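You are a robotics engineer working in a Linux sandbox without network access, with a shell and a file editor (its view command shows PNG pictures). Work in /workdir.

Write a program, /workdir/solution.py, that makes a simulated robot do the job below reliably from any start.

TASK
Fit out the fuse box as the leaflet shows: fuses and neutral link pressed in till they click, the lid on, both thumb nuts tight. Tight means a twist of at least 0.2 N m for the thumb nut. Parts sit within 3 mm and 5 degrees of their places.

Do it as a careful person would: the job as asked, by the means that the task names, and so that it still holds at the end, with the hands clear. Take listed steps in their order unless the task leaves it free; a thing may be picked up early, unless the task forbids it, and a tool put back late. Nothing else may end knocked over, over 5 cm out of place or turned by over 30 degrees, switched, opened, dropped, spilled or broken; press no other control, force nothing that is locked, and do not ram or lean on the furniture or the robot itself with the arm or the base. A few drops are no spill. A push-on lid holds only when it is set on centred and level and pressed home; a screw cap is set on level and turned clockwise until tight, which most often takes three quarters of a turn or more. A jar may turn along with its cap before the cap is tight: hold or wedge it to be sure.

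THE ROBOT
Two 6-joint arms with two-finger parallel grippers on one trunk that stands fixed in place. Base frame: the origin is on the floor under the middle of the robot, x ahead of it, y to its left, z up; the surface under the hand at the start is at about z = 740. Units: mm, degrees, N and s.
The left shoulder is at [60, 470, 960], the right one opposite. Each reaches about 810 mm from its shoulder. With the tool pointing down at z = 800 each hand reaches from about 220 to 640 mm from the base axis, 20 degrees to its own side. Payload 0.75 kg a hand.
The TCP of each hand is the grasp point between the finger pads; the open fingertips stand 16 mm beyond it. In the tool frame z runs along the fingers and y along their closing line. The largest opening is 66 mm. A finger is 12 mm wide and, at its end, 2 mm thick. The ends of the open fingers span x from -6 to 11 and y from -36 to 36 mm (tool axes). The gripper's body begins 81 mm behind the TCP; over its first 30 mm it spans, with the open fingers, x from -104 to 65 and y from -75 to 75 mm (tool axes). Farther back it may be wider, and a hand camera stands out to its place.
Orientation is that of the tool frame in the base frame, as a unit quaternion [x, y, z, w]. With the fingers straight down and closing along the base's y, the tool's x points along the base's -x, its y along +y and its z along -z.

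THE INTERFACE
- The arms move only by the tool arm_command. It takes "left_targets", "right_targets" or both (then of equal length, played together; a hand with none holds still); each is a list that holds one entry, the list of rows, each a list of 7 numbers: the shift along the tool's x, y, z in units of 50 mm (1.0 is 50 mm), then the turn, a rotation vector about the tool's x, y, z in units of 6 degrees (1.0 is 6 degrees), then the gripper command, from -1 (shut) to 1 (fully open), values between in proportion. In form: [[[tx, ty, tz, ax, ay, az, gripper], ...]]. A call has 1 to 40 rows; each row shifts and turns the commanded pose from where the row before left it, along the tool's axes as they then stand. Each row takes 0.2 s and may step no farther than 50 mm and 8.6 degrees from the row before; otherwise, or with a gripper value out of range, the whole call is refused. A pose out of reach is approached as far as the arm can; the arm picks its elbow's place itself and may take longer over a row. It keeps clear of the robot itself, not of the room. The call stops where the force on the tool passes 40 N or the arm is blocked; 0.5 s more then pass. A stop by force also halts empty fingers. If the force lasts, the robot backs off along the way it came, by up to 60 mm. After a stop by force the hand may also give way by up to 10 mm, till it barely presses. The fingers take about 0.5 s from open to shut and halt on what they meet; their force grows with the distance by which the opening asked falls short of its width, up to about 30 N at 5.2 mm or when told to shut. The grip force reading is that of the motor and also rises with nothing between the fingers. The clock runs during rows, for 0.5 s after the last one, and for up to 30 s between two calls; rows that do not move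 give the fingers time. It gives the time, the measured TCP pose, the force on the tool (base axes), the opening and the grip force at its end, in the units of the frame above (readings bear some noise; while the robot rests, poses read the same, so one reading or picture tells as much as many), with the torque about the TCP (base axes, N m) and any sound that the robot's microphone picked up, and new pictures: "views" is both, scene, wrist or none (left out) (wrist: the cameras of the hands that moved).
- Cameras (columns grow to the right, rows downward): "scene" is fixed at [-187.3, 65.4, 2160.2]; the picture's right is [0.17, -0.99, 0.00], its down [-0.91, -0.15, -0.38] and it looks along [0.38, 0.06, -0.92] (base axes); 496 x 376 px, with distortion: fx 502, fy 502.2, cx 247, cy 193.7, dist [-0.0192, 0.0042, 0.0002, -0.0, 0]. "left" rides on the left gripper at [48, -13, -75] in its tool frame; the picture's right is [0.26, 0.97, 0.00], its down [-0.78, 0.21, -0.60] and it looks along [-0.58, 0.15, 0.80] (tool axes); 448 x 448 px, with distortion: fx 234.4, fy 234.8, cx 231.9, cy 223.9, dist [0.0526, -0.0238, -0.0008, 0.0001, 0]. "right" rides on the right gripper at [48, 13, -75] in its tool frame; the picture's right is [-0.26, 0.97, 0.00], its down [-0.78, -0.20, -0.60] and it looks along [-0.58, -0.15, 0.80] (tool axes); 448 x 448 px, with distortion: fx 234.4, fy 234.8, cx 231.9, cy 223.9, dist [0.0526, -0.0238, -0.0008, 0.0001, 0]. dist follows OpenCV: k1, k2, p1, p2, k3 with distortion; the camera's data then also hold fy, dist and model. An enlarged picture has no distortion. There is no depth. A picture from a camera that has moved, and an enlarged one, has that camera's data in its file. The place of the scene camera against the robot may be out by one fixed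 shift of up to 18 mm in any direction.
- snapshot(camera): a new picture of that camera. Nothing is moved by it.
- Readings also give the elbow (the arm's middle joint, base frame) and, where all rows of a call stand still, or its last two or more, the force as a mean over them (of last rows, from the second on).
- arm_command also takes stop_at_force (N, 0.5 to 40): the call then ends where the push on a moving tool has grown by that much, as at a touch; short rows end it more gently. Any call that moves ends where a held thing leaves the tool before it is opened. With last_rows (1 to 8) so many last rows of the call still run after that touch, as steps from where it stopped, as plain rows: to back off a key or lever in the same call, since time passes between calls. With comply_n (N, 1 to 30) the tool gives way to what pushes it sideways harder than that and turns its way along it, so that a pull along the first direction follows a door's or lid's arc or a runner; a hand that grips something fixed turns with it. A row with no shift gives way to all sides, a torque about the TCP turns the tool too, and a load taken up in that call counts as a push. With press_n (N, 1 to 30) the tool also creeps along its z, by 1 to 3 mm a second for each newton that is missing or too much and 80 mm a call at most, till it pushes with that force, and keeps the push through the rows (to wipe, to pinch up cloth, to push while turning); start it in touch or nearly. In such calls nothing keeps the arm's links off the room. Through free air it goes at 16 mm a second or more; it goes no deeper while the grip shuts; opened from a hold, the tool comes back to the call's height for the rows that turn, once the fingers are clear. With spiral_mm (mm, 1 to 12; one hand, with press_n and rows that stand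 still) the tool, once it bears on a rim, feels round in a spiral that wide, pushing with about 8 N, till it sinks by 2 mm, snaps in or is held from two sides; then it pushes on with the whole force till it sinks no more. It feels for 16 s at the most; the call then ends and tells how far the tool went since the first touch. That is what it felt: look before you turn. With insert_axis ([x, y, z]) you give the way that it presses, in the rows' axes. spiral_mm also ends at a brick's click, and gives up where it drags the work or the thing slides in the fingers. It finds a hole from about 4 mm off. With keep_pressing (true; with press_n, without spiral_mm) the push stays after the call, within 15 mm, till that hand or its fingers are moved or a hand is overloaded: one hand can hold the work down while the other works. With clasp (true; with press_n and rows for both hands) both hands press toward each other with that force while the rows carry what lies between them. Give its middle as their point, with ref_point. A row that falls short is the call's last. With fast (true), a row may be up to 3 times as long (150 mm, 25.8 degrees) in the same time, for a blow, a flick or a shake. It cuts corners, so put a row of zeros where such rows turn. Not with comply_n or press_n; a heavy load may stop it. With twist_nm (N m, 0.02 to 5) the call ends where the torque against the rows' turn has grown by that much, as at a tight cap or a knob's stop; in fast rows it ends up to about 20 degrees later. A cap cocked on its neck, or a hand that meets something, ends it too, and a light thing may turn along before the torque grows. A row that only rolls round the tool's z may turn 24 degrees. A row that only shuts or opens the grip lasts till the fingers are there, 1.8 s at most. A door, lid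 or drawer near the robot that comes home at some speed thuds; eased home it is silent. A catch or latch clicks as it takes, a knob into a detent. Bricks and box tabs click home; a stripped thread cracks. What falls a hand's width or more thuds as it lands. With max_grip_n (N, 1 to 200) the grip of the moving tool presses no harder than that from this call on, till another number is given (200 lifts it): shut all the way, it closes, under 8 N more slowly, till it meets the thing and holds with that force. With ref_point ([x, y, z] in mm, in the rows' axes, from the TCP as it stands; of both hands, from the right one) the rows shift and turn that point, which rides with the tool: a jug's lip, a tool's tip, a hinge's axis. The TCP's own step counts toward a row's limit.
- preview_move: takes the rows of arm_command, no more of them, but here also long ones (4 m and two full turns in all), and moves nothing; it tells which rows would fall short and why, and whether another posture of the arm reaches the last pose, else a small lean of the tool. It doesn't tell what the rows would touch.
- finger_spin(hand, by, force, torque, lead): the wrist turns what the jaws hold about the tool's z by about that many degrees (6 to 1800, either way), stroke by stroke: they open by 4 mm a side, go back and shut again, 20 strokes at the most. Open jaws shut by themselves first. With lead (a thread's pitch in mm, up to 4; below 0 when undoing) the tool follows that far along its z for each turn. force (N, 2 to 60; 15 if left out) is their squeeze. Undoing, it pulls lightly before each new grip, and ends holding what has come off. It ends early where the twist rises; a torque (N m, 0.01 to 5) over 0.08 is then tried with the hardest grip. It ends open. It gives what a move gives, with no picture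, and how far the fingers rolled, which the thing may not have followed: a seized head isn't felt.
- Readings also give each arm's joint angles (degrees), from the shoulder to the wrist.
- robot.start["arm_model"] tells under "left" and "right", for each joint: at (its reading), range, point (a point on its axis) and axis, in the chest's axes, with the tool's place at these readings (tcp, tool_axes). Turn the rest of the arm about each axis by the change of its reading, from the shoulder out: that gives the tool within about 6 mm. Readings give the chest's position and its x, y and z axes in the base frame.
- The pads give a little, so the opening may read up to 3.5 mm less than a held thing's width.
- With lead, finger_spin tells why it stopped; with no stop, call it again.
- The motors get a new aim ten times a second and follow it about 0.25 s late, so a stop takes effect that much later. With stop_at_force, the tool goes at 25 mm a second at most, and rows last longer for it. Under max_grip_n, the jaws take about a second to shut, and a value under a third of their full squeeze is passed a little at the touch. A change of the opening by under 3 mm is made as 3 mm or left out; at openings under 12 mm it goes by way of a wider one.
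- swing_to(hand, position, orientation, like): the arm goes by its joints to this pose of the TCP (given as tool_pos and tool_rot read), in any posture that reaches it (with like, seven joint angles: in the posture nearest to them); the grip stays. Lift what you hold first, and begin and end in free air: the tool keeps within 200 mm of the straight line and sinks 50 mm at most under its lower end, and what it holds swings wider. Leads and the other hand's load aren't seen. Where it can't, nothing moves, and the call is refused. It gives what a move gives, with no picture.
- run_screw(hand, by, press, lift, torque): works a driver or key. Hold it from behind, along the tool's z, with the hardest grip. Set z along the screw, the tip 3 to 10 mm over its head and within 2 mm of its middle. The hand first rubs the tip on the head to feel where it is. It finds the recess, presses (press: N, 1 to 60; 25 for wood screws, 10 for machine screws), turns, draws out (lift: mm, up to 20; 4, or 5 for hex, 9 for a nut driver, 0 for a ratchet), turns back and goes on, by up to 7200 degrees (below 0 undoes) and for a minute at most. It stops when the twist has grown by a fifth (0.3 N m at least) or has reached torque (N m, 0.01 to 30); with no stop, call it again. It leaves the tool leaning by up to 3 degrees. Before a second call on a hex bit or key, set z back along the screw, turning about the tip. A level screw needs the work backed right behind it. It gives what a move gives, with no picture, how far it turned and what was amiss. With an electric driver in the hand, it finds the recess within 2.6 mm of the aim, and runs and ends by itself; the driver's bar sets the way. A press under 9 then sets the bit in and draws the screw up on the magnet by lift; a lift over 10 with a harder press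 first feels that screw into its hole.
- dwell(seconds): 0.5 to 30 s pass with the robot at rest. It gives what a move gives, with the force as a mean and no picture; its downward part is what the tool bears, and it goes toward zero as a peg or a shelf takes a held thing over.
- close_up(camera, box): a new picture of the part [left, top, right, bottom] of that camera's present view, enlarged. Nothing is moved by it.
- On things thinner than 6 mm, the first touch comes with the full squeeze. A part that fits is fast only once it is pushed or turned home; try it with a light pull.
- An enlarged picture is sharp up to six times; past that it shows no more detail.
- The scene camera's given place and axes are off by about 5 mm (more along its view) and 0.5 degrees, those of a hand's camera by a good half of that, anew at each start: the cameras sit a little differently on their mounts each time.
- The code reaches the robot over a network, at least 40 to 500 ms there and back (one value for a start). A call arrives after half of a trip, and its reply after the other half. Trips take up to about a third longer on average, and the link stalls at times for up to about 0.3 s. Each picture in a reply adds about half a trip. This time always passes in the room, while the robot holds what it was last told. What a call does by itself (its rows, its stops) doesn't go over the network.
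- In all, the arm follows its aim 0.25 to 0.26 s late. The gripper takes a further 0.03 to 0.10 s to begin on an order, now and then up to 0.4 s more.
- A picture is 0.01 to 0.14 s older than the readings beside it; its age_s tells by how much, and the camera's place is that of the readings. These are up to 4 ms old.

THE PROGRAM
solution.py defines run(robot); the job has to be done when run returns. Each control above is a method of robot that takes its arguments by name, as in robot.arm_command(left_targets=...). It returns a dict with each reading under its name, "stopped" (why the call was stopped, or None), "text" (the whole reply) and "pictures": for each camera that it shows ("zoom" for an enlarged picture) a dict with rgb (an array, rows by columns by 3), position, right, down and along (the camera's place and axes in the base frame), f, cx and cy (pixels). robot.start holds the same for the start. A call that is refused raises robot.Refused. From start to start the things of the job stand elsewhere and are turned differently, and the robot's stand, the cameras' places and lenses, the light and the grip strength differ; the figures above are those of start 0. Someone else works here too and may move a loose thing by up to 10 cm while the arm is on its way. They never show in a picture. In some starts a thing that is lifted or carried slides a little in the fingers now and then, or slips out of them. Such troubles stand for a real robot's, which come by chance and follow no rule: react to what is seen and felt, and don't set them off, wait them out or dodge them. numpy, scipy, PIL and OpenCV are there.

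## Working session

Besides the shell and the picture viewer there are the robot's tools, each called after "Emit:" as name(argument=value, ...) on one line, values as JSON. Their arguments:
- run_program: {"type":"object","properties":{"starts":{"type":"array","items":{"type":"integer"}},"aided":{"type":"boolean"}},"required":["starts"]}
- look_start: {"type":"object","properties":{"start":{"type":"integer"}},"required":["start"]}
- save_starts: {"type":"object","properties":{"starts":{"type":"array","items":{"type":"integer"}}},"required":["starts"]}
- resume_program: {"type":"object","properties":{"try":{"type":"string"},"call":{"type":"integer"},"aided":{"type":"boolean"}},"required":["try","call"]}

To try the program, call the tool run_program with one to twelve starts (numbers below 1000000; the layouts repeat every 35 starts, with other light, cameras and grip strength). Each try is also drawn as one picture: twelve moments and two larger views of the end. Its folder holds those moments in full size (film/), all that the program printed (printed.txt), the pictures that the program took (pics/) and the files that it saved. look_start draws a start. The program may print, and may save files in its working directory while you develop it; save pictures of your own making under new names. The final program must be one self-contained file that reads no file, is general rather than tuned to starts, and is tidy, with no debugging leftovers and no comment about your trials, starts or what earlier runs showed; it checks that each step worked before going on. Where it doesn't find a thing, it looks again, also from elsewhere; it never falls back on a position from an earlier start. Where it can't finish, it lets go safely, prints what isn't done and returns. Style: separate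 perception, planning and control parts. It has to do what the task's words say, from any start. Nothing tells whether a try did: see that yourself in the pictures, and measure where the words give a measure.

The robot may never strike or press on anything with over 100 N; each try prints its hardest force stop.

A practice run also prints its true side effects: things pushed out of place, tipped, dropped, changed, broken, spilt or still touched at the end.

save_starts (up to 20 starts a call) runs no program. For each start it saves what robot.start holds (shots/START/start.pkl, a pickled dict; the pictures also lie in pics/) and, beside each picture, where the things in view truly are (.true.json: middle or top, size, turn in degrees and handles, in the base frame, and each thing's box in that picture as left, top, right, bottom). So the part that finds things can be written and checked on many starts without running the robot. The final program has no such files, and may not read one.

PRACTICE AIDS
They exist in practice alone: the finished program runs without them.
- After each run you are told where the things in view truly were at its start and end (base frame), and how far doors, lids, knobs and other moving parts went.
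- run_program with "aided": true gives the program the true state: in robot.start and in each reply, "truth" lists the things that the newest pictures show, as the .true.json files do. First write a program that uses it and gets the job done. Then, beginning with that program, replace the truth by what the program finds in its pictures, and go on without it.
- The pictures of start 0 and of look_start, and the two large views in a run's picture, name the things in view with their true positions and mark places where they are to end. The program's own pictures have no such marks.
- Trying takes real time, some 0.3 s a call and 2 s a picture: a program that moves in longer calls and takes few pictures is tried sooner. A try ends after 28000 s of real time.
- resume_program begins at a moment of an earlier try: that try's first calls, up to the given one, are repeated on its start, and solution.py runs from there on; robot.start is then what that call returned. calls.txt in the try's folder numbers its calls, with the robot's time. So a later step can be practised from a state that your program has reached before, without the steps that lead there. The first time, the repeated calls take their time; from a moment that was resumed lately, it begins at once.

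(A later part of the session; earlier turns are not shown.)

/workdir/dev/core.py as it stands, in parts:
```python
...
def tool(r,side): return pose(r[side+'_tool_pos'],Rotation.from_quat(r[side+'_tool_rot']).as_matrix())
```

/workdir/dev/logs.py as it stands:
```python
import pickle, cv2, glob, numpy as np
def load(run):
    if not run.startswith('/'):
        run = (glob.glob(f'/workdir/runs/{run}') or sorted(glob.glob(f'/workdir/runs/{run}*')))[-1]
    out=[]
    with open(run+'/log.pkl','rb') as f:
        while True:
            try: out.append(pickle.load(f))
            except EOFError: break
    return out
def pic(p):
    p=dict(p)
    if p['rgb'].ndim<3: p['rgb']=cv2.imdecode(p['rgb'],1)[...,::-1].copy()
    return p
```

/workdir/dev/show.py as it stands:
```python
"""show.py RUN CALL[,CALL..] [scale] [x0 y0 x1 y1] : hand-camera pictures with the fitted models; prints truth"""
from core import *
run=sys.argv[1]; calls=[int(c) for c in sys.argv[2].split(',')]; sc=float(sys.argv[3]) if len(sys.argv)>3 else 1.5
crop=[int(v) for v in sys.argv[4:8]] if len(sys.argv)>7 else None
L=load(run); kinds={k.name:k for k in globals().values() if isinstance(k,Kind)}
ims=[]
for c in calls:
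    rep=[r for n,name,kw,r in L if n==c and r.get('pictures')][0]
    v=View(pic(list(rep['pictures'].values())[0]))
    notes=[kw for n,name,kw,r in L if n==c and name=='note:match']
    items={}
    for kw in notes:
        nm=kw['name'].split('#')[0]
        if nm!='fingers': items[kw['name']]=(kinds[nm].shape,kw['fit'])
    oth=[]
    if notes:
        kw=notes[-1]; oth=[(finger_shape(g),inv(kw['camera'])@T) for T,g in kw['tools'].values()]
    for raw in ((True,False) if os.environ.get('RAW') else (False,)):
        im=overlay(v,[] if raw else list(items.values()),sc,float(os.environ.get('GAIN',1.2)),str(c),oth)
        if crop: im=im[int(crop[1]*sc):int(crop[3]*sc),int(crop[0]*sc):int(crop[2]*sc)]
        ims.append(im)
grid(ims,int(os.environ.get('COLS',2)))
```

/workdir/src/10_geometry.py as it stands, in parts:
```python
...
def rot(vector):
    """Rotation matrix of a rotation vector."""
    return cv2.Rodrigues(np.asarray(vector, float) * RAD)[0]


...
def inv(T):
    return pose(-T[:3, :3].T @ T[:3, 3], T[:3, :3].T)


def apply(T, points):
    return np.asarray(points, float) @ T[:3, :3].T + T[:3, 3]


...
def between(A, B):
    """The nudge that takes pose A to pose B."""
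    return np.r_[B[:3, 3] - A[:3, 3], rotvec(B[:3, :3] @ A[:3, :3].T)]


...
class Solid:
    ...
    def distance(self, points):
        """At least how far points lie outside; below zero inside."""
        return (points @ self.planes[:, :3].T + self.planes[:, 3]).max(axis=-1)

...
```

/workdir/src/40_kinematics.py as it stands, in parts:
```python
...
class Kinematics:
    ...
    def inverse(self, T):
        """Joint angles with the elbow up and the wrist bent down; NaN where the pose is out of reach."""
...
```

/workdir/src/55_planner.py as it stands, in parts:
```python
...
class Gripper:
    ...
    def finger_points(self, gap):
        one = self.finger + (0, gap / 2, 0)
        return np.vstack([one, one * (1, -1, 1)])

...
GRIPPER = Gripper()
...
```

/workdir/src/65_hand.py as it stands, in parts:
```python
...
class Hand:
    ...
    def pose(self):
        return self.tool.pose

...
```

```bash
cd /workdir/runs; for s in 4 6; do awk '/catch_thread/{f=1} f' 020_start$s/dev.txt | grep -v "rack#\|leaflet#" | sed -e 's/None None//' -e 's/stopped in row//' | cut -c1-175 | grep -v "TAKE\|park" | head -62; echo; done
```

```text
 565  1665s   catch_thread left
 565  1665s   hover left
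 566  1674s     l rows 22 at [503.4 296.4 876.7] miss [-2.2  1.3 -1.2  0.1  0.4  0.1] F [ 0.9  0.6 -0.7] gap 25.8  
 567  1675s       see  fuse box#2         sup 0.35 n 290 d [-0.2 -0.   1.1 -0.1  0.  -0. ]
 567  1675s       see  thumb nut#7        sup 0.84 n 109 d [ 0.5 -0.5 -0.7 -0.3 -1.   0. ]
 568  1678s     l rows  3 at [503.4 296.2 863.1] miss [-1.5  0.8 -0.5  0.2  0.1  0.1] F [-3.7  1.3 -1.6] gap 25.8  
 569  1679s       see  fuse box#2         sup 0.33 n 273 d [ 0.2 -0.1  0.2 -0.1 -0.   0. ]
 569  1679s       see  thumb nut#7        sup 0.83 n 109 d [ 0.1 -0.  -0.2 -0.1 -0.3  0. ]
 570  1682s     l rows  1 at [503.7 297.2 862.4] miss [-1.2  1.7 -0.3  0.3  0.2  0.4] F [ 0.2  0.1 -0.6] gap 25.8  
 571  1684s     l rows  1 at [504.7 295.7 862.3] miss [-0.2  0.3 -0.3  0.  -0.1 -0. ] F [ 0.   1.  -1.6] gap 25.8  
 572  1687s     l rows  4 at [504.9 295.5 855.4] miss [ 0.   0.   0.7 -0.  -0.2 -0. ] F [ 1.3 -0.8  1.6] gap 25.8 push [-0. -0. -2.] 
 573  1692s     roll 320 True at [504.8 295.5 855.2] q6 -159.5 T 0.01 gap 25.7 [2.1, -0.4, 1.0]  [([503.0, 290.0, 845.0], 139.0)]
 574  1695s     l rows  4 at [504.7 295.4 855.3] miss [-0.1 -0.1  0.1  0.   0.   0.1] F [ 3.7 -1.3 -8.7] gap 25.7 push [0. 0. 9.] 
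 575  1697s     l rows  3 at [504.8 295.5 855.2] miss [ 0. -0. -0.  0.  0.  0.] F [-1.7  0.4 -1.9] gap 25.7 push [0. 0. 0.] 
 575  1697s   release left
 576  1698s   tighten
 576  1698s   screw_down left
 577  1701s     roll -319 True at [505.3 295.3 855.8] q6 159.6 T 0.01 gap 40.6 [-1.3, 0.4, -1.5]  [([503.0, 290.0, 845.0], 140.0)]
 578  1704s    shut 26.4 11.2
 579  1711s     roll 320 True at [505.2 295.6 855.4] q6 -160.0 T 0.05 gap 26.2 [1.2, -1.0, 0.5]  [([503.0, 290.0, 844.0], -179.0)]
 581  1715s     roll -320 True at [504.9 295.5 856.5] q6 159.2 T -0.04 gap 41.1 [-1.6, 0.0, 0.1]  [([503.0, 290.0, 844.0], -179.0)]
 582  1717s     l rows  1 at [505.4 295.2 853. ] miss [ 0.6 -0.2  0.6 -0.  -0.3  0.3] F [ 0.9 -0.2  0.3] gap 41.1  
 583  1719s    shut 26.4 11.5
 584  1727s     roll 320 True at [504.6 295.5 852.6] q6 -159.7 T 0.05 gap 26.4 [-0.2, -0.2, 0.1]  [([503.0, 290.0, 843.0], -138.0)]
 586  1732s     roll -320 True at [505.5 295.  853.9] q6 159.7 T 0.06 gap 41.3 [3.4, -1.2, 0.6]  [([503.0, 290.0, 843.0], -138.0)]
 587  1734s    shut 26.2 11.1
 588  1741s     roll 320 True at [505.2 295.5 853. ] q6 -159.6 T 0.04 gap 26.2 [3.5, -0.8, 0.1]  [([503.0, 290.0, 842.0], -97.0)]
 590  1746s     roll -320 True at [505.1 295.1 854. ] q6 159.4 T 0.04 gap 41.1 [-0.1, 0.7, -0.6]  [([503.0, 290.0, 842.0], -97.0)]
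 591  1749s    shut 25.7 11.1
 592  1755s     roll 320 True at [505.6 295.9 853.3] q6 -159.6 T 0.03 gap 25.7 [-0.4, 0.2, 0.5]  [([503.0, 290.0, 842.0], -58.0)]
 594  1761s     roll -320 True at [505.6 294.9 853.8] q6 159.6 T 0.01 gap 40.6 [1.5, -0.8, 0.3]  [([503.0, 290.0, 842.0], -59.0)]
 595  1763s    shut 24.8 10.8
 596  1769s     roll 320 True at [505.7 295.9 852.9] q6 -159.0 T 0.08 gap 24.8 [2.4, -0.1, 0.4]  [([503.0, 290.0, 841.0], -18.0)]
 598  1772s     roll -320 True at [506.4 295.3 854. ] q6 159.3 T 0.03 gap 40.8 [2.2, -0.5, -1.5]  [([503.0, 290.0, 841.0], -19.0)]
 599  1773s     l rows  1 at [503.3 296.  852.7] miss [-1.5  0.6  0.4  0.2  0.3  0.1] F [-3.4  1.7 -0.8] gap 40.8  
 600  1774s     l rows  1 at [504.4 295.8 852.4] miss [-0.4  0.4  0.1  0.1  0.1  0.2] F [-4.   0.7 -0.5] gap 40.8  
 601  1776s    shut 24.5 10.8
 602  1781s     roll 319 False at [513.9 300.8 853.2] q6 -130.7 T -0.11 gap 22.3 [2.3, -0.8, -0.3]  14 (left hand): the torque grew by the amount asked; the commanded pose is 
 605  1788s     roll -291 False at [505.9 328.4 856.8] q6 -16.9 T 0.00 gap 40.6 [-4.6, 0.7, 0.7]  7 (left hand): the force on the tool passed its limit at 59 N (the readings a
 607  1792s TROUBLE the left arm was held up
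 607  1792s   recover
 607  1792s   withdraw left
 609  1796s     l rows  4 at [513.3 326.4 885.6] miss [ 3.7 -0.4  1.5 -0.2 -0.4 -0.4] F [ 4.9 -1.  -0.4] gap 40.6  
 609  1796s   survey
 610  1801s     l rows 20 at [ 219.   761.1 1101.1] miss [-0.9  1.1  1.1  0.5 -0.1  0. ] F [-0.6 -1.  -2.3] gap 40.6  
 617  1806s       see  thumb nut#8        sup 0.77 n 127 d [ 0.2 -0.  -0.9  0.1  0.   0.2]
 617  1806s   tighten
 618  1812s     l rows 21 at [505.  295.1 880.5] miss [ 0.3 -0.3 -1.8 -0.1  0.  -0.2] F [-0.1 -0.8 -1.3] gap 40.6  
 619  1813s       see  fuse box#2         sup 0.33 n 299 d [ 0.1  0.2  0.9 -0.  -0.1  0.1]
 619  1813s       see  thumb nut#7        sup 0.82 n 121 d [-0.1 -0.2 -5.7 -0.7 -0.3  0.1]
 619  1813s   screw_down left
 620  1815s     roll -0 True at [504.9 295.  881.4] q6 159.8 T 0.03 gap 40.6 [0.6, 0.1, -2.9]  [([503.0, 290.0, 840.0], 98.0)]
 621  1816s     l rows  5 at [506.1 296.  851.9] miss [ 1.5  0.6 -0.4 -0.2 -0.1 -0.3] F [ 6.1 -2.5 -1.3] gap 40.6  
 622  1820s    shut 26.0 10.5
 623  1822s     roll 319 False at [506.9 288.1 853.6] q6 129.6 T -0.15 gap 23.6 [4.2, -3.1, -0.2]  3 (left hand): the torque grew by the amount asked; the commanded pose is no
 626  1826s     roll -31 True at [507. 288. 854.] q6 159.9 T -0.04 gap 41.0 [1.9, -0.8, -0.5]  [([503.0, 290.0, 840.0], 99.0)]
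 627  1827s     l rows  2 at [506.1 294.4 853.7] miss [ 1.4 -1.1  1.3  0.1 -0.1  0.3] F [ 2.7 -0.7 -0.4] gap 41.0  
 628  1828s     l rows  1 at [505.2 296.  852.4] miss [ 0.6  0.5  0.   0.1 -0.  -0.4] F [-1.4 -0.2 -1.6] gap 41.0  
 629  1829s    shut 25.7 30.8
 630  1831s     roll 6 True at [504.9 294.9 853.4] q6 153.5 T 0.03 gap 24.8 [-2.7, 0.2, -0.2]  [([503.0, 290.0, 840.0], 99.0)]
 631  1833s     roll 6 True at [505.1 294.5 853.4] q6 148.2 T 0.11 gap 24.1 [1.9, -1.6, 0.0]  [([503.0, 290.0, 840.0], 99.0)]
 632  1836s     roll 6 True at [505.1 294.7 853.4] q6 143.3 T 0.28 gap 24.0 [2.5, -1.6, 0.5]  [([503.0, 290.0, 840.0], 98.0)]

 520  1571s   catch_thread left
 520  1571s   hover left
 521  1582s     l rows 26 at [503.7 338.5 878.3] miss [ 1.9 -0.1  1.2 -0.1 -0.1 -0.1] F [-2.4  1.  -1.2] gap 25.4  
 522  1583s       see  fuse box#2         sup 0.33 n 276 d [-0.2 -0.3  1.   0.  -0.2 -0.2]
 522  1583s       see  thumb nut#8        sup 0.81 n 105 d [-0.1  0.1 -0.5  0.6 -1.8 -0. ]
 523  1587s     l rows  3 at [502.7 338.5 861. ] miss [ 0.2  0.  -2.7  0.3  0.4 -0. ] F [-2.4  0.5 -2.1] gap 25.4  
 524  1588s       see  fuse box#2         sup 0.33 n 273 d [-0.   0.1  0.7  0.2 -0.2  0. ]
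 524  1588s       see  thumb nut#8        sup 0.80 n 104 d [ 0.   0.1 -0.2  0.2 -0.4 -0. ]
 525  1592s     l rows  3 at [503.9 338.1 855.6] miss [ 1.4 -0.3  0.9 -0.1 -0.2 -0. ] F [ 4.3 -2.3  3.2] gap 24.1 push [-0. -0. -2.] 
 526  1598s     roll 319 True at [503.8 338.6 855.5] q6 -159.2 T 0.04 gap 23.9 [3.0, -0.5, -0.2]  [([503.0, 340.0, 845.0], -148.0)]
 527  1602s     l rows  4 at [503.7 338.5 855.7] miss [-0.1 -0.1  0.2 -0.   0.1  0.1] F [ -0.2   0.1 -11.8] gap 23.9 push [0. 0. 9.] 
 528  1605s     l rows  3 at [503.8 338.6 855.5] miss [ 0.   0.   0.   0.  -0.1  0.1] F [-1.8 -0.1 -2.1] gap 23.9 push [0. 0. 0.] 
 528  1605s   release left
 529  1607s   tighten
 529  1607s   screw_down left
 530  1611s     roll -319 True at [504.3 337.7 856.6] q6 159.8 T -0.01 gap 41.0 [-0.9, -0.1, -0.3]  [([503.0, 340.0, 845.0], -148.0)]
 531  1612s     l rows  1 at [502.9 338.2 853. ] miss [ 1.1 -0.2  0.5 -0.2 -0.   0.3] F [ 5.6 -1.   0.7] gap 41.0  
 532  1616s    shut 24.5 10.1
 533  1623s     roll 321 True at [502.1 338.3 852.1] q6 -160.0 T 0.01 gap 24.5 [1.4, -0.6, 0.2]  [([503.0, 340.0, 844.0], -106.0)]
 535  1628s     roll -320 True at [502.1 338.7 852.5] q6 159.4 T -0.01 gap 41.4 [2.1, -1.3, -0.9]  [([503.0, 340.0, 844.0], -106.0)]
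 536  1631s    shut 24.7 9.4
 537  1642s     roll 320 True at [502.1 338.2 852.3] q6 -159.6 T 0.00 gap 24.5 [0.9, -0.3, -0.1]  [([503.0, 340.0, 843.0], -61.0)]
 539  1646s     roll -320 True at [501.9 338.7 852.6] q6 159.6 T 0.04 gap 40.5 [0.5, 0.3, -0.8]  [([503.0, 340.0, 843.0], -61.0)]
 540  1648s    shut 24.8 9.5
 541  1655s     roll 320 True at [501.7 338.2 852.3] q6 -159.4 T 0.09 gap 24.5 [-1.8, 0.3, 0.1]  [([503.0, 340.0, 842.0], -16.0)]
 543  1661s     roll -320 True at [501.9 338.5 852.7] q6 159.9 T 0.00 gap 40.5 [0.7, -0.3, -0.3]  [([503.0, 340.0, 842.0], -16.0)]
 544  1664s    shut 24.8 9.9
 545  1673s     roll 320 True at [501.9 338.  852.1] q6 -159.3 T 0.10 gap 24.5 [0.2, -1.3, 0.7]  [([503.0, 340.0, 842.0], 29.0)]
 547  1678s     roll -320 True at [501.6 337.7 852.5] q6 159.8 T 0.01 gap 40.5 [-1.6, -0.1, -0.7]  [([503.0, 340.0, 842.0], 29.0)]
 548  1680s    shut 24.8 9.7
 549  1686s     roll 320 True at [501.7 338.  852.1] q6 -159.4 T 0.03 gap 24.5 [-1.3, 0.1, 0.4]  [([503.0, 340.0, 841.0], 75.0)]
 551  1691s     roll -320 True at [502.1 338.5 852.6] q6 160.0 T 0.04 gap 40.5 [1.0, -0.4, -1.4]  [([503.0, 340.0, 841.0], 75.0)]
 552  1695s    shut 24.8 9.2
 553  1701s     roll 320 False at [506.1 344.2 852.7] q6 -112.2 T -0.13 gap 24.1 [2.7, 1.6, -0.6]  14 (left hand): the torque grew by the amount asked; the commanded pose is n
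 556  1709s     roll -272 True at [504.9 343.5 853.1] q6 160.1 T 0.01 gap 40.7 [5.3, -1.4, -1.9]  [([503.0, 340.0, 840.0], 174.0)]
 557  1711s     l rows  2 at [500.5 337.8 855.2] miss [-1.3 -0.6  2.6  0.  -0.5  0.2] F [-1.8  1.1 -0.5] gap 40.7  
 558  1713s     l rows  1 at [499.4 339.5 853.1] miss [-2.4  1.1  0.5  0.2  0.2  0.2] F [-1.3  0.5 -0.1] gap 40.7  
 559  1715s    shut 24.3 33.2
 560  1719s     roll 6 True at [499.5 339.6 853.2] q6 157.4 T 0.38 gap 24.3 [-5.1, 1.0, 0.3]  [([503.0, 340.0, 840.0], 170.0)]
 561  1722s     roll 6 True at [499.6 339.8 853.2] q6 152.5 T 0.56 gap 24.3 [-6.0, 1.9, 0.1]  [([503.0, 340.0, 840.0], 165.0)]
 562  1723s   withdraw left
 563  1725s     l rows  4 at [498.6 340.2 879. ] miss [-1.3  0.3  0.8  0.  -0.   0. ] F [ 2.4 -1.3 -0.1] gap 41.2  
 564  1726s       see  fuse box#2         sup 0.27 n 322 d [-0.2 -0.4  1.1 -0.  -0.2 -0.1]
 564  1726s       see  thumb nut#8        sup 0.84 n 120 d [-0.  -0.4 -1.3 -0.2 -0.8  0.1]
 566  1733s     l rows 19 at [ 219.7  759.4 1101.4] miss [-0.4 -0.4  1.7  0.4 -0.3  0.3] F [0.2 1.1 0.2] gap 41.2  
 567  1740s     r rows 35 at [439.  -91.1 844.2] miss [-1.8 -0.7 -0.2 -0.2 -0.1  0.2] F [-3.7 -4.5 -1.6] gap 40.7  
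 568  1741s       see  fuse box#2         sup 0.41 n 213 d [ 0.1  1.5  4.1  0.4 -0.1 -0. ]
 568  1741s       see  thumb nut#7        sup 0.74 n 125 d [-0.1 -0.7 -0.8  0.  -0.   0.5]
 569  1744s     r rows  5 at [439.5 -78.7 783.3] miss [-1.1 -2.2 -2.3 -0.3  0.2 -0. ] F [ 1.5  0.2 -1.7] gap 40.7  
 570  1745s       see  fuse box#2         sup 0.35 n 198 d [ 0.6  0.1  1.7  0.4 -0.3 -0.3]
 570  1745s       see  thumb nut#7        sup 0.67 n 123 d [ 0.4  0.3 -0.4 -0.  -0.1 -0.5]
 571  1747s     r rows  1 at [442.  -75.7 785.8] miss [ 1.3  0.8  0.5  0.2 -0.2 -0. ] F [ 5.6  4.8 -1.5] gap 40.7  
 572  1748s     r rows  4 at [439.8 -77.6 765. ] miss [-0.8 -1.2 -1.3 -0.2  0.2  0.3] F [-1.9 -2.4 -1.3] gap 40.7  
 573  1750s     r rows  1 at [441.4 -76.9 767.4] miss [ 0.8 -0.4  1.2 -0.1 -0.  -0.2] F [-2.9 -2.7 -0.6] gap 40.7  
 574  1751s    shut 25.7 33.1
 574  1751s   withdraw right
 575  1754s     r rows  3 at [442.4 -75.9 787.4] miss [ 0.9  0.3 -0.3  0.1 -0.2 -0.2] F [ 0.4  0.7 -1.2] gap 25.7  
 575  1754s   put_down right
 576  1761s     r rows 11 at [297.3  -0.6 796.8] miss [-2.8  0.7 -1.3 -0.2  0.2  0.3] F [-1.4 -1.1 -1.9] gap 25.7  
 577  1762s       see  fuse box#2         sup 0.55 n 179 d [ 0.5  0.8  2.  -0.   0.   0. ]
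 577  1762s       see  thumb nut#7        sup 0.56 n  97 d [ 0.1  0.3 -0.4 -0.1  0.4  0. ]
 577  1762s       see+ thumb nut#7        sup 0.56 n  97 d [ 0.1  0.3 -0.5 -0.1  0.4  0.1]
```

```bash
cd /workdir/runs; grep -n "TAKE\|TROUBLE\|FIT\|put_down" 020_start3/dev.txt | cut -c1-170 | sed -n 12,50p; n=$(grep -n "TROUBLE something" 020_start3/dev.txt | head -1 | cut -d: -f1); sed -n "$((n-16)),$((n+6))p" 020_start3/dev.txt | cut -c1-170
```

```text
257: 151   480s   put_down left
265: 158   512s TAKE right fuse#10 [300.3  -0.8 754.5] width 55.8 lean 45 q [46.2 45.9 91.  62.9 50.  59.8]
278: 167   539s   put_down right
287: 174   565s TAKE left fuse#10 [301.2   1.5 763.9] width 28.2 lean 0 q [ 63.9  47.7  70.4  -2.3  62.1 -85. ]
301: 185   597s FIT left fuse L2 lean 0 q [ 29.   28.6 104.1  -2.2  47.3  30. ] offsets [-0.7 -0.2 -0.1  2.3  0.2 -1.8]
327: 202   641s TAKE right fuse#9 [633.7 -62.5 754.5] width 39.6 lean -40 q [ 39.   62.1  53.3 -25.1  28.8  35.9]
336: 210   658s TROUBLE something is in the way of the fingers at the fuse
353: 221   679s TAKE right fuse#9 [634.7 -61.5 754.5] width 39.6 lean -40 q [ 39.2  62.6  52.3 -26.   29.8  37.5]
361: 227   698s TROUBLE something is in the way of the fingers at the fuse
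378: 238   718s TAKE right fuse#9 [635.4 -60.4 754.5] width 39.6 lean -40 q [ 39.4  62.8  51.6 -26.1  30.4  38. ]
385: 243   730s TROUBLE something is in the way of the fingers at the fuse
402: 254   750s TAKE right fuse#9 [635.6 -59.9 754.5] width 39.6 lean -40 q [ 39.4  62.9  51.4 -26.1  30.6  38.1]
410: 260   765s TROUBLE something is in the way of the fingers at the fuse
427: 271   783s TAKE right fuse#9 [635.9 -59.3 754.5] width 39.6 lean -40 q [ 39.4  63.   51.2 -26.   30.7  38. ]
436: 278   801s TROUBLE something is in the way of the fingers at the fuse
453: 289   824s TAKE right fuse#9 [635.9 -59.  754.5] width 39.6 lean -40 q [ 39.4  63.1  51.  -25.9  30.8  37.9]
465: 298   847s   put_down right
475: 305   864s TAKE right fuse#9 [382.4 -88.  754.5] width 55.8 lean -45 q [ 66.6  39.8 103.  -73.   43.5 125.4]
491: 315   897s   put_down right
500: 322   919s TAKE left fuse#9 [300.9   1.  763.9] width 28.2 lean 0 q [ 64.1  47.7  70.3  -2.3  62.1 -85.4]
514: 333   949s FIT left fuse L3 lean 0 q [34.5 32.1 97.5 -2.2 50.4 35.6] offsets [-0.9 -0.2 -0.1  2.3  0.1 -1.8]
539: 349   999s TAKE right neutral link#6 [ 527.4 -114.1  750.8] width 43.6 lean -40 q [ 36.2  42.1  96.8  70.5   4.5 -75. ]
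557: 360  1032s   put_down right
567: 367  1055s TAKE left neutral link#6 [300.5   2.1 763.7] width 13.6 lean 0 q [ 64.1  46.8  70.6  -2.3  62.8 -85.4]
580: 378  1087s FIT left neutral link lean 0 q [39.4 35.5 89.1 -2.3 55.6 40.5] offsets [-0.9 -0.3 -0.1  2.3  0.1 -1.8]
607: 396  1141s TAKE left partition#15 [515.1  58.  779. ] width 3 lean 20 q [  49.    54.2   53.1  -20.6   61.9 -122.9]
625: 404  1164s FIT left partition 1 lean 20 q [32.2 43.4 73.8  8.1 80.2 30. ] offsets [-0.9 -0.2 -0.1  2.2  0.1 -1.8]
661: 427  1240s TAKE left partition#16 [515.5  13.  779. ] width 3 lean 20 q [  52.9   62.3   37.   -20.2   70.6 -121.7]
682: 440  1276s FIT left partition 2 lean 20 q [26.6 41.6 77.4  6.5 79.3 24.8] offsets [-0.9 -0.2 -0.1  2.2  0.1 -1.8]
718: 462  1359s TAKE right partition#17 [515.4 -29.2 779. ] width 3 lean -50 q [ 59.8  51.4  71.9 -63.9  50.2  99.6]
750: 487  1442s FIT left partition 3 lean 20 q [22.2 36.  88.1  5.3 74.7 20.1] offsets [-0.9 -0.3 -0.1  2.2  0.1 -1.8]
802: 521  1555s TROUBLE the partition doesn't sit in its place
820: 534  1585s TROUBLE no way to bring a partition to its seat
832: 543  1598s TROUBLE no way to bring a partition to its seat
844: 552  1610s TROUBLE no way to bring a partition to its seat
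856: 561  1622s TROUBLE no way to bring a partition to its seat
868: 570  1635s TROUBLE no way to bring a partition to its seat
 198   632s       see  fuse box#2         sup 0.63 n 526 d [ 0.4 -0.2  0.2 -0.1 -0.1 -0. ]
 198   632s       see  fuse#10            sup 0.71 n 436 d [-0.2  0.1  0.   0.2  0.6 -0.1]
 198   632s   release left
 199   636s   withdraw left
 200   637s     l rows  4 at [427.1 273.  824.7] miss [-0.3  0.5  0.2  0.  -0.1 -0. ] F [ 3.4 -1.3 -2.2] gap 35.4  
 201   638s       see  fuse box#2         sup 0.62 n 679 d [ 0.3  0.1 -0.2 -0.1  0.   0. ]
 201   638s       see  fuse#10            sup 0.78 n 438 d [-0.2  0.2 -0.3  0.2  0.5  0. ]
 202   641s TAKE right fuse#9 [633.7 -62.5 754.5] width 39.6 lean -40 q [ 39.   62.1  53.3 -25.1  28.8  35.9]
 202   641s   park left
 203   645s     l rows 22 at [ 221.4  758.3 1099.3] miss [ 1.5 -1.7 -0.9  0.1  0.  -0. ] F [1.9 3.4 1.3] gap 35.4  
 205   651s     r rows 30 at [589.6 -95.7 835.6] miss [-2.9  0.4 -0.6 -0.2  0.2  0.2] F [-2.9 -0.3  0.5] gap 54.0  
 206   652s       see  fuse#9             sup 0.70 n 561 d [ 1.1  0.7  1.  -0.   0.1 -1. ]
 207   654s     r rows  5 at [620.6 -76.8 790.4] miss [-1.5 -1.6 -2.2 -0.2  0.3 -0.2] F [-1.7 -1.5 -0.1] gap 54.0  
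 208   655s       see  fuse#9             sup 0.68 n 432 d [ 0.2  0.2  0.4  0.1  0.3 -0.3]
 209   656s     r rows  1 at [621.7 -76.1 791.5] miss [-0.7 -1.1 -1.  -0.2  0.3 -0.1] F [-5.8 -5.  -0.3] gap 54.0  
 210   658s     r rows  5 at [624.7 -70.5 774.9] miss [ 2.2  4.4  5.8  0.5 -0.6 -0.2] F [2.2 1.6 0.7] gap 54.0  
 210   658s TROUBLE something is in the way of the fingers at the fuse
 210   658s   recover
 210   658s   withdraw right
 211   660s     r rows  4 at [625.3 -72.3 798.2] miss [ 0.6 -1.9 -1.7 -0.2  0.1 -0.3] F [ 7.8  4.6 -1.4] gap 54.0  
 211   660s   survey
 211   660s   park left
 211   660s   park right
```

```bash
cd /workdir/runs; awk '/FIT.*partition 3/{f=1} f' 020_start3/dev.txt | head -75 | cut -c1-150
```

```text
 487  1442s FIT left partition 3 lean 20 q [22.2 36.  88.1  5.3 74.7 20.1] offsets [-0.9 -0.3 -0.1  2.2  0.1 -1.8]
 488  1447s     l rows 14 at [435.2 299.2 877.7] miss [ 2.4  1.7  1.1 -0.2 -0.5  0.1] F [-0.3  0.2  0.1] gap 1.9  
 490  1459s     r rows 37 at [366.4 173.8 893.3] miss [-1.4  0.  -2.2 -0.4  0.2 -0.4] F [ 0.5 -0.4 -1.7] gap 65.6  
 490  1459s   enter left
 490  1459s   hover left
 491  1462s     l rows  4 at [429.9 297.5 879.2] miss [ 0.6 -0.2 -1.7  0.1  0.1 -0.3] F [-0.6  0.7 -0.2] gap 1.9  
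 492  1463s       see  fuse box#2         sup 0.60 n 547 d [ 1.4 -0.5  0.1 -0.1 -0.2 -0.2]
 492  1464s       see  partition#17       sup 0.75 n 336 d [ 0.4  0.2 -0.4 -0.9  1.2  0.4]
 493  1466s       see  fuse box#2         sup 0.67 n 519 d [-0.3  0.   0.1  0.1  0.  -0. ]
 493  1467s       see  partition#17       sup 0.64 n 173 d [-0.8 -0.1  0.3  0.7 -0.5 -0.5]
 494  1471s     l rows  7 at [429.2 297.4 846.6] miss [ 0.2 -0.5 -0.   0.2  0.3  0. ] F [0.1 0.6 0. ] gap 1.9  
 495  1473s       see  fuse box#2         sup 0.59 n 545 d [-0.2 -0.3 -0.5 -0.  -0.1 -0. ]
 495  1473s       see  partition#17       sup 0.67 n 272 d [ 1.1 -0.7 -1.5  0.1 -0.3  0.1]
 496  1474s       see  fuse box#2         sup 0.60 n 421 d [-0.8  0.2  0.5 -0.1  0.2  0. ]
 496  1475s       see  partition#17       sup 0.55 n 170 d [-0.3  0.1  0.1 -0.  -0.  -0.2]
 497  1483s     l rows 18 at [433.3 297.7 821.8] miss [ 0.8 -0.1  0.5  0.2 -0.2  0.1] F [-3.5  1.3 -0.1] gap 1.9 push [0. 0. 0.] 
 498  1485s       see  fuse box#2         sup 0.59 n 532 d [-0.5 -0.3 -0.8 -0.1 -0.2 -0. ]
 498  1485s       see  partition#17       sup 0.69 n 197 d [-0.4 -0.  -1.1  0.  -0.   0.2]
 499  1487s       see  fuse box#2         sup 0.65 n 334 d [ 0.4 -0.2 -0.5 -0.1  0.   0.1]
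 499  1487s       see  partition#17       sup 0.52 n 149 d [-0.3  0.1  0.1 -0.2  0.  -0. ]
 499  1487s   press left
 500  1491s     l rows  2 at [433.1 297.9 817.1] miss [ 0.3  0.2 -0.3 -0.1 -0.2  0.2] F [ 1.2 -1.4  0.1] gap 1.9 push [0. 0. 0.] 
 501  1493s     l rows  3 at [433.5 297.1 812.6] miss [ 0.7 -0.6 -0.8  0.2 -0.2  0.1] F [ 2.4 -1.5  3.3] gap 1.9 push [-0. -0. -4.] 
 502  1498s     l rows  6 at [433.5 297.2 812.5] miss [ 0.   0.1 -0.1 -0.  -0.   0. ] F [ 0.5 -0.7 12.6] gap 1.9 push [ -0.  -0. -12.] 
 503  1501s     l rows  3 at [433.4 297.1 812.6] miss [-0.1 -0.1  0.1  0.1  0.  -0. ] F [-4.7  0.6  0. ] gap 1.9 push [0. 0. 0.] 
 504  1502s       see  fuse box#2         sup 0.58 n 542 d [-0.8 -0.4 -1.1 -0.1 -0.2  0. ]
 504  1502s       see  partition#17       sup 0.71 n 172 d [ 0.2 -0.3 -1.2  0.1 -0.6  0.1]
 505  1504s       see  fuse box#2         sup 0.67 n 323 d [ 0.4 -0.1 -0.1 -0.2  0.   0.1]
 505  1504s       see  partition#17       sup 0.55 n 110 d [-0.2  0.1  0.1 -0.1  0.  -0.1]
 506  1510s     l rows  3 at [433.5 297.3 812.8] miss [ 0.5 -0.4  1.2  0.  -0.2 -0. ] F [ 3.5 -1.7  3.8] gap 1.9 push [-0. -0. -4.] 
 507  1513s     l rows  6 at [433.5 297.3 812.4] miss [-0.   0.  -0.4  0.  -0.1  0.1] F [-4.7  2.4 21.3] gap 1.9 push [ -0.  -0. -24.] 
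 508  1517s     l rows  3 at [433.3 297.  812.5] miss [-0.2 -0.3  0.2  0.1  0.  -0. ] F [-2.   1.1 -0.4] gap 1.9 push [0. 0. 0.] 
 509  1518s       see  fuse box#2         sup 0.56 n 538 d [-0.9 -0.2 -1.1 -0.1 -0.2  0. ]
 509  1518s       see  partition#17       sup 0.74 n 168 d [ 0.4 -0.2 -1.1  0.1 -0.8  0.2]
 510  1520s       see  fuse box#2         sup 0.67 n 325 d [ 0.2 -0.2 -0.1 -0.1  0.  -0. ]
 510  1520s       see  partition#17       sup 0.55 n 108 d [-0.2  0.1  0.1 -0.1  0.  -0.1]
 511  1525s     l rows  3 at [433.6 297.1 812.6] miss [ 0.4 -0.5  1.2  0.1 -0.2  0. ] F [-1.1 -0.2  4.9] gap 1.9 push [-0. -0. -4.] 
 512  1529s     l rows  6 at [433.7 297.1 811.5] miss [ 0.1 -0.1 -1.1 -0.1 -0.2  0.1] F [ 5.5 -1.9 30.8] gap 1.9 push [ -0.  -0. -31.] 
 513  1534s     l rows  3 at [433.4 297.  811.7] miss [-0.3 -0.1  0.2  0.1  0.  -0. ] F [-1.   1.6  1. ] gap 1.9 push [0. 0. 0.] 
 514  1536s       see  fuse box#2         sup 0.57 n 531 d [-0.9 -0.3 -1.2 -0.1 -0.2  0.1]
 514  1536s       see  partition#17       sup 0.72 n 164 d [-0.2 -0.2 -0.9  0.1 -0.4 -0. ]
 515  1538s       see  fuse box#2         sup 0.66 n 320 d [ 0.2 -0.2 -0.  -0.1  0.   0. ]
 515  1539s       see  partition#17       sup 0.56 n 108 d [-0.3  0.2  0.1 -0.2 -0.  -0. ]
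 516  1544s     l rows  3 at [433.5 296.9 811.6] miss [ 0.1 -0.7  1.  -0.  -0.2 -0. ] F [-3.3  2.   4. ] gap 1.9 push [-0. -0. -4.] 
 517  1548s     l rows  3 at [433.5 296.8 811.6] miss [-0.  -0.1  0.   0.1  0.  -0. ] F [-5.7  2.2 -0.5] gap 1.9 push [0. 0. 0.] 
 517  1548s   release left
 518  1550s   withdraw left
 519  1552s     l rows  4 at [435.1 296.3 835.9] miss [ 1.1 -0.3 -0.5  0.1 -0.1  0.2] F [-2.8  1.3 -0.5] gap 13.9  
 520  1553s       see  fuse box#2         sup 0.56 n 539 d [-1.  -0.2 -1.2 -0.1 -0.3  0.1]
 520  1553s       see  partition#17       sup 0.77 n 232 d [-0.7 -0.1 -1.   0.2 -0.2  0.3]
 521  1555s       see  fuse box#2         sup 0.66 n 405 d [ 0.1 -0.1 -0.1 -0.  -0.   0.1]
 521  1555s       see  partition#17       sup 0.54 n 225 d [ 0.2  0.4  0.  -0.5 -0.  -0. ]
 521  1555s TROUBLE the partition doesn't sit in its place
 521  1555s   recover
 521  1555s   withdraw left
 522  1558s     l rows  3 at [435.6 296.2 854.3] miss [ 0.5 -0.1 -1.7 -0.  -0.1  0. ] F [ 3.8 -1.8 -1.4] gap 13.9  
 522  1558s   withdraw right
 523  1560s     r rows  3 at [369.8 173.8 912.9] miss [ 3.2 -0.3 -2.  -0.2 -0.  -0.4] F [ 4.   4.  -1.7] gap 65.6  
 523  1560s   survey
 523  1560s   park left
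 524  1565s     l rows 20 at [ 220.2  759.4 1099.4] miss [ 0.7 -0.9 -0.9  0.   0.2 -0.1] F [ 0.4  1.9 -0.2] gap 13.9  
 524  1565s   park right
 525  1574s     r rows 37 at [ 217.9 -757.9 1100.9] miss [-2.   2.4  2.4 -0.4 -0.2 -0.2] F [ 1.5  0.4 -1.1] gap 65.6  
 533  1582s       see  leaflet#0          sup 0.60 n 266 d [-0.  0.  0.  0.  0.  0.]
 533  1582s       see  rack#1             sup 0.83 n 900 d [-0.1  0.2  0.5  0.  -0.1  0.1]
 533  1582s       see  green cover#3      sup 0.78 n 676 d [ 0.   0.   0.1 -0.   0.1 -0. ]
 533  1582s       see  yellow cover#4     sup 0.74 n 603 d [-0.  -0.2  0.2 -0.  -0.  -0. ]
 533  1582s       see  lid#5              sup 0.67 n 900 d [ 0.1 -0.  -0.1 -0.1 -0.1  0. ]
 533  1582s       see  thumb nut#7        sup 0.81 n 127 d [ 0.  -0.  -0.2  0.  -0.1  0.1]
 533  1582s       see  thumb nut#8        sup 0.82 n 127 d [-0.1 -0.  -0.1  0.  -0.   0.1]
 534  1585s TROUBLE no way to bring a partition to its seat
 534  1585s   recover
 534  1585s   survey
 534  1585s   park left
 534  1585s   park right
```

```bash
cd /workdir/dev; python3 - <<'EOF'
from core import *
L=load('020_start3')
for n,name,kw,r in L:
    if 488<=n<=521 and not name.startswith('note'):
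        if 'right_tool_pos' in r: print(n,name,r['clock'],r['right_tool_pos'],r['right_joint angles'])
        elif n<494: print(n,name,list(r.keys()),r['pictures'][kw['camera']]['position'], r['text'][:200])
        elif kw.get('camera')=='right': print(n,name,r['pictures']['right']['position'])
EOF
python3 show.py 020_start3 206,208,226,242 1.5
```

```text
488 arm_command 1136.4 [217.9, -757.7, 1100.4] [-60.8, -5.1, 0.0, 88.2, -0.6, 97.6, 10.4]
489 arm_command 1138.4 [217.8, -757.4, 1100.7] [-60.8, -5.1, 0.0, 88.1, -0.7, 97.7, 10.4]
490 arm_command 1147.3 [362.7, 175.0, 889.5] [60.1, 52.3, 0.0, 54.7, 40.5, 27.2, 23.3]
491 arm_command 1149.4 [363.1, 174.9, 890.5] [60.0, 52.3, 0.0, 54.7, 40.8, 27.2, 23.1]
492 snapshot ['stopped', 'text', 'taken', 'truth', 'pictures'] [304.9 122.7 933.5] taken
493 snapshot ['stopped', 'text', 'taken', 'truth', 'pictures'] [401.1 283.3 959.4] taken
494 arm_command 1154.9 [363.4, 175.2, 891.0] [60.0, 52.3, 0.0, 54.7, 40.8, 27.3, 23.1]
495 snapshot [305.1 122.6 934.2]
497 arm_command 1161.6 [363.7, 175.1, 892.1] [60.0, 52.2, 0.0, 54.6, 40.8, 27.3, 23.1]
498 snapshot [305.6 122.6 935. ]
500 arm_command 1165.2 [363.8, 175.1, 892.4] [60.0, 52.2, 0.0, 54.6, 40.9, 27.3, 23.1]
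501 arm_command 1167.0 [363.9, 175.0, 892.6] [60.0, 52.2, 0.0, 54.6, 40.9, 27.3, 23.1]
502 arm_command 1169.5 [364.0, 174.9, 892.6] [59.9, 52.2, 0.0, 54.6, 40.9, 27.3, 23.1]
503 arm_command 1171.3 [364.0, 174.9, 892.7] [59.9, 52.2, 0.0, 54.6, 40.9, 27.3, 23.1]
504 snapshot [305.8 122.5 935.7]
506 arm_command 1174.9 [364.1, 174.9, 893.0] [59.9, 52.1, 0.0, 54.6, 40.9, 27.3, 23.1]
507 arm_command 1177.3 [364.2, 174.9, 893.1] [59.9, 52.1, 0.0, 54.6, 40.9, 27.3, 23.1]
508 arm_command 1179.2 [364.1, 174.8, 893.3] [59.9, 52.1, 0.0, 54.6, 40.9, 27.3, 23.1]
509 snapshot [306.  122.4 936.2]
511 arm_command 1182.7 [364.2, 174.8, 893.5] [59.9, 52.1, 0.0, 54.6, 40.9, 27.3, 23.1]
512 arm_command 1185.1 [364.3, 174.8, 893.6] [59.9, 52.1, 0.0, 54.6, 40.9, 27.3, 23.1]
513 arm_command 1187.0 [364.3, 174.7, 893.7] [59.9, 52.1, 0.0, 54.6, 40.9, 27.3, 23.1]
514 snapshot [306.2 122.4 936.5]
516 arm_command 1190.8 [364.8, 174.9, 893.6] [59.9, 52.1, 0.0, 54.6, 40.9, 27.4, 23.1]
517 arm_command 1192.7 [364.8, 174.9, 893.7] [59.9, 52.1, 0.0, 54.6, 40.9, 27.4, 23.1]
518 arm_command 1193.9 [364.8, 174.9, 893.7] [59.9, 52.1, 0.0, 54.6, 40.9, 27.4, 23.1]
519 arm_command 1196.0 [364.8, 174.9, 893.8] [59.9, 52.1, 0.0, 54.6, 40.9, 27.4, 23.1]
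520 snapshot [306.4 122.3 936.9]Traceback (most recent call last):
  File "/workdir/dev/show.py", line 8, in <module>
    rep=[r for n,name,kw,r in L if n==c and r.get('pictures')][0]
        ~~~~~~~~~~~~~~~~~~~~~~~~~~~~~~~~~~~~~~~~~~~~~~~~~~~~~~^^^
IndexError: list index out of range
```

```bash
cd /workdir/dev; cat show.py; grep -n "TAKE right fuse#9 \[634.7" -A8 ../runs/020_start3/dev.txt | cut -c1-150; grep -n "TAKE right fuse#9 \[635.9 -59. " -A12 ../runs/020_start3/dev.txt | cut -c1-150; python3 show.py 020_start3 206,208 1.6
```

```text
"""show.py RUN CALL[,CALL..] [scale] [x0 y0 x1 y1] : hand-camera pictures with the fitted models; prints truth"""
from core import *
run=sys.argv[1]; calls=[int(c) for c in sys.argv[2].split(',')]; sc=float(sys.argv[3]) if len(sys.argv)>3 else 1.5
crop=[int(v) for v in sys.argv[4:8]] if len(sys.argv)>7 else None
L=load(run); kinds={k.name:k for k in globals().values() if isinstance(k,Kind)}
ims=[]
for c in calls:
    rep=[r for n,name,kw,r in L if n==c and r.get('pictures')][0]
    v=View(pic(list(rep['pictures'].values())[0]))
    notes=[kw for n,name,kw,r in L if n==c and name=='note:match']
    items={}
    for kw in notes:
        nm=kw['name'].split('#')[0]
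        if nm!='fingers': items[kw['name']]=(kinds[nm].shape,kw['fit'])
    oth=[]
    if notes:
        kw=notes[-1]; oth=[(finger_shape(g),inv(kw['camera'])@T) for T,g in kw['tools'].values()]
    for raw in ((True,False) if os.environ.get('RAW') else (False,)):
        im=overlay(v,[] if raw else list(items.values()),sc,float(os.environ.get('GAIN',1.2)),str(c),oth)
        if crop: im=im[int(crop[1]*sc):int(crop[3]*sc),int(crop[0]*sc):int(crop[2]*sc)]
        ims.append(im)
grid(ims,int(os.environ.get('COLS',2)))
353: 221   679s TAKE right fuse#9 [634.7 -61.5 754.5] width 39.6 lean -40 q [ 39.2  62.6  52.3 -26.   29.8  37.5]
354- 221   679s   park left
355- 222   687s     r rows 30 at [589.5 -93.6 833.5] miss [-3.5  0.6 -2.6 -0.3  0.5  0. ] F [-5.  -4.3 -1.2] gap 54.0  
356- 223   689s       see  fuse#9             sup 0.70 n 561 d [ 0.3  1.  -0.3 -0.   0.2 -1.2]
357- 224   692s     r rows  5 at [621.  -72.9 792.5] miss [-1.5  1.2 -0.1 -0.1  0.3  0.3] F [-6.2 -2.8 -0.2] gap 54.0  
358- 225   693s       see  fuse#9             sup 0.68 n 431 d [ 1.2  1.   0.6  0.2  0.2 -0.4]
359- 226   695s     r rows  1 at [622.5 -73.2 791. ] miss [-0.6  0.4 -1.6  0.1  0.1 -0.2] F [-4.5 -4.2 -0.2] gap 54.0  
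360- 227   698s     r rows  5 at [625.2 -71.7 774.9] miss [ 2.1  2.   5.8  0.7 -0.6  0.3] F [5.2 4.8 1.8] gap 54.0  
361- 227   698s TROUBLE something is in the way of the fingers at the fuse
453: 289   824s TAKE right fuse#9 [635.9 -59.  754.5] width 39.6 lean -40 q [ 39.4  63.1  51.  -25.9  30.8  37.9]
454- 289   824s   park left
455- 290   831s     r rows 30 at [593.1 -93.8 830.2] miss [-1.  -2.3 -6.  -0.7  0.6  0.1] F [-3.2 -3.6 -2.2] gap 54.0  
456- 291   832s       see  fuse#9             sup 0.71 n 561 d [ 0.3  1.9 -0.2 -0.  -0.   0.7]
457- 292   834s     r rows  5 at [624.  -72.4 791.9] miss [ 0.4 -0.7 -0.6 -0.1 -0.2 -0.1] F [ 6.5  3.6 -1.1] gap 54.0  
458- 293   835s       see  fuse#9             sup 0.69 n 432 d [ 0.3  0.8  0.5 -0.   0.   0.4]
459- 294   838s     r rows  5 at [626.5 -70.3 773.9] miss [ 2.9  1.4  4.8  0.8 -0.2 -0.6] F [8.7 6.1 0.5] gap 54.0  
460- 295   839s     r rows  1 at [626.4 -70.1 773.6] miss [ 2.8  1.7  4.5  1.  -0.3 -0.6] F [1.6 2.  1.2] gap 54.0  
461- 296   841s     r rows  1 at [626.1 -70.3 773.6] miss [ 2.5  1.5  4.5  0.8 -0.3 -0.6] F [7.4 6.  1.1] gap 54.1  
462- 297   844s    shut 39.7 29.3
463- 297   844s   withdraw right
464- 298   847s     r rows  3 at [619.5 -73.  783.1] miss [-5.6 -3.1 -9.8 -1.2  1.   0.6] F [-2.8 -0.6 -2. ] gap 39.7  
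465- 298   847s   put_down right
```

View /workdir/tmp/a.png

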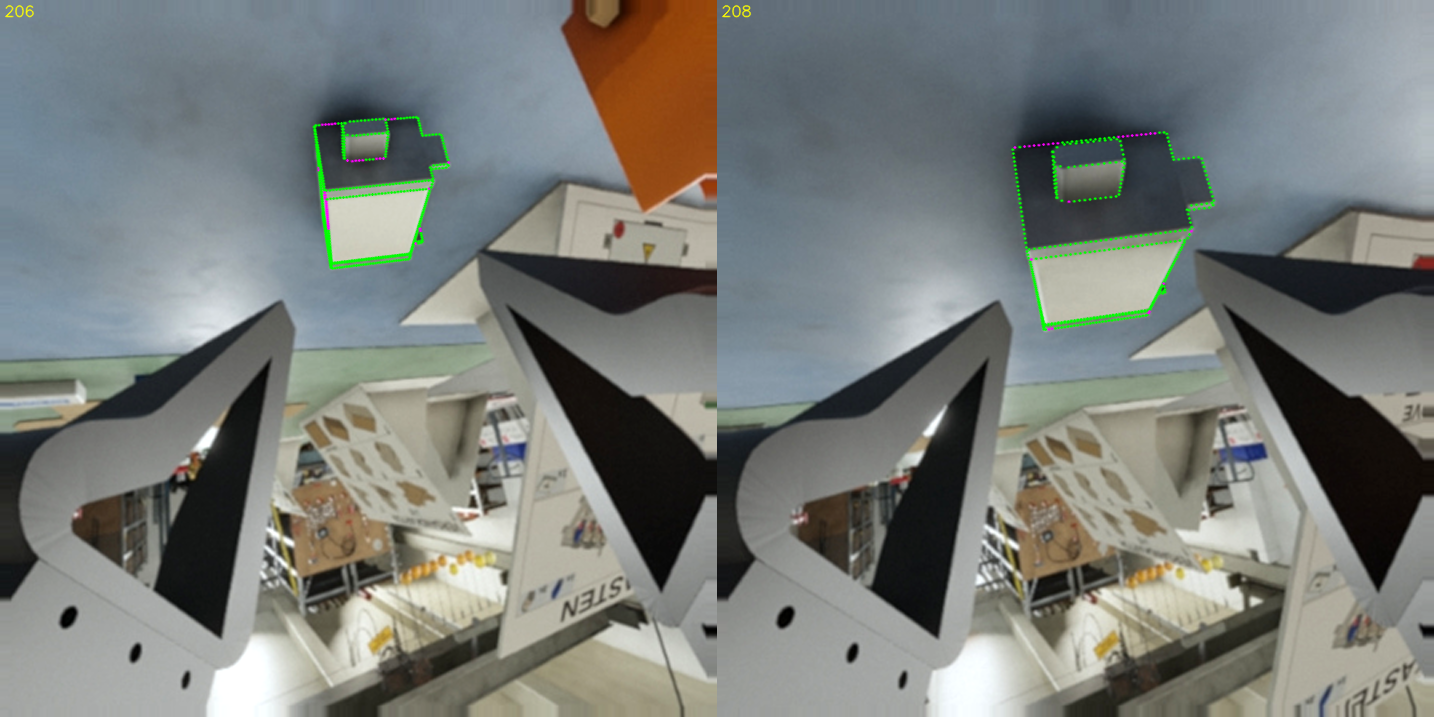

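```bash
cd /workdir/dev; cat > t18.py <<'EOF'
from core import *
run,side=sys.argv[1:3]; a,b=map(int,sys.argv[3:5])
L=load(run); start=L[0][3]; K=Kinematics(start,side); kinds={k.name:k for k in globals().values() if isinstance(k,Kind)}
cmd=None; things=None
for n,name,kw,r in L:
    if name=='note:match': things=kw['things']; tools=kw['tools']; at=last if 'last' in globals() else None
    if name=='swing_to' and kw['hand']==side: cmd=pose(kw['position'],Rotation.from_quat(kw['orientation']).as_matrix())
    if name=='arm_command' and side+'_targets' in kw and cmd is not None:
        for row in kw[side+'_targets'][0]: cmd=cmd@pose(np.array(row[:3])*50,rot(np.array(row[3:6])*6))
    if side+'_tool_pos' in r: last=tool(r,side)
    if a<=n<=b and name=='arm_command' and side+'_targets' in kw:
        q=K.inverse(last); print(n,'q',q,'cmd-q',K.inverse(cmd)-q,'cart',between(last,cmd)[:3],r[side+'_force'],r['stopped'],r['text'][:0])
        T=last@inv(at)@tools[side][0]; gap=r[side+'_finger_gap']; out=[]
        for nm,P in things:
            for what,pts in (('body',GRIPPER.body),('finger',GRIPPER.finger_points(gap))):
                loc=apply(inv(P)@T,pts); d=np.min([s.distance(loc) for s in kinds[nm].shape.solids],axis=0)
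                if d.min()<12: out.append(f'{nm}/{what} {d.min():.1f} at {pts[d.argmin()].round()}')
        print('     ',out)
EOF
python3 t18.py 020_start3 right 209 211;  python3 t18.py 020_start3 right 292 299
```

```text
209 q [35.54 58.57 55.47 -2.09 27.06  2.5 ] cmd-q [ 0.02 -1.19 -0.87  0.05 -0.16 -0.06] cart [ 6.22  4.92 20.92] [-5.8, -5.0, -0.3] None 
      ['fuse/finger 4.3 at [10. 27. 16.]']
210 q [35.84 61.36 53.79 -2.8  24.81  3.52] cmd-q [-0.28 -1.31  0.24  0.68 -0.16 -0.96] cart [ 4.13  0.06 14.51] [2.2, 1.6, 0.7] None 
      ['fuse/finger 0.9 at [12. 30.  7.]', 'partition/body 10.0 at [ 10.  75. -71.]']
211 q [35.74 58.72 54.22 -3.01 27.24  3.79] cmd-q [-0.01 -1.4  -0.61  0.56 -0.19 -0.65] cart [ 5.28  4.74 21.67] [7.8, 4.6, -1.4] None 
      ['fuse/finger 10.9 at [10. 27. 16.]']
292 q [35.88 59.13 54.44 -3.39 27.13  4.24] cmd-q [-0.18 -1.18 -0.91  0.41  0.14 -0.4 ] cart [ 6.73  2.97 20.42] [6.5, 3.6, -1.1] None 
      ['fuse/finger 3.8 at [10. 27. 16.]']
294 q [35.82 61.76 52.99 -2.77 25.38  4.38] cmd-q [-0.12 -1.13 -0.22 -0.12  0.02 -0.69] cart [ 4.68  1.34 15.2 ] [8.7, 6.1, 0.5] None 
      ['fuse/finger 0.5 at [12. 30.  7.]', 'partition/body 9.6 at [ 10.  75. -71.]']
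295 q [35.84 61.75 53.15 -2.75 25.08  4.5 ] cmd-q [-0.13 -1.09 -0.22 -0.22  0.32 -0.95] cart [ 4.19  0.56 14.14] [1.6, 2.0, 1.2] None 
      ['fuse/finger 0.5 at [12. 30.  7.]', 'partition/body 9.3 at [ 10.  75. -71.]']
296 q [35.86 61.68 53.28 -2.94 25.07  4.55] cmd-q [-0.14 -1.   -0.19 -0.12  0.32 -1.16] cart [ 3.75  0.38 12.73] [7.4, 6.0, 1.1] None 
      ['fuse/finger 0.1 at [12. 30.  7.]', 'partition/body 9.2 at [ 10.  75. -71.]']
297 q [35.93 61.61 53.52 -2.96 24.96  3.87] cmd-q [-0.21 -0.93 -0.43 -0.1   0.44 -0.48] cart [ 4.75  0.08 13.33] [11.7, 7.5, 0.1] None 
      ['fuse/finger -2.5 at [ 9. 20. 12.]', 'partition/body 8.7 at [ 10.  75. -71.]']
298 q [35.97 59.49 55.07 -2.62 27.    2.9 ] cmd-q [-0.2  -1.21 -1.49 -0.28 -0.11  0.18] cart [10.45  4.12 25.35] [-2.8, -0.6, -2.0] None 
      ['fuse/finger -1.3 at [10. 22. 14.]']
299 q [  37.     32.63  107.15   68.15   34.62 -110.84] cmd-q [-0.22 -1.02 -0.62  0.56  0.35 -0.42] cart [ 6.17  3.98 12.54] [-2.4, -1.2, -2.2] None 
      []
```

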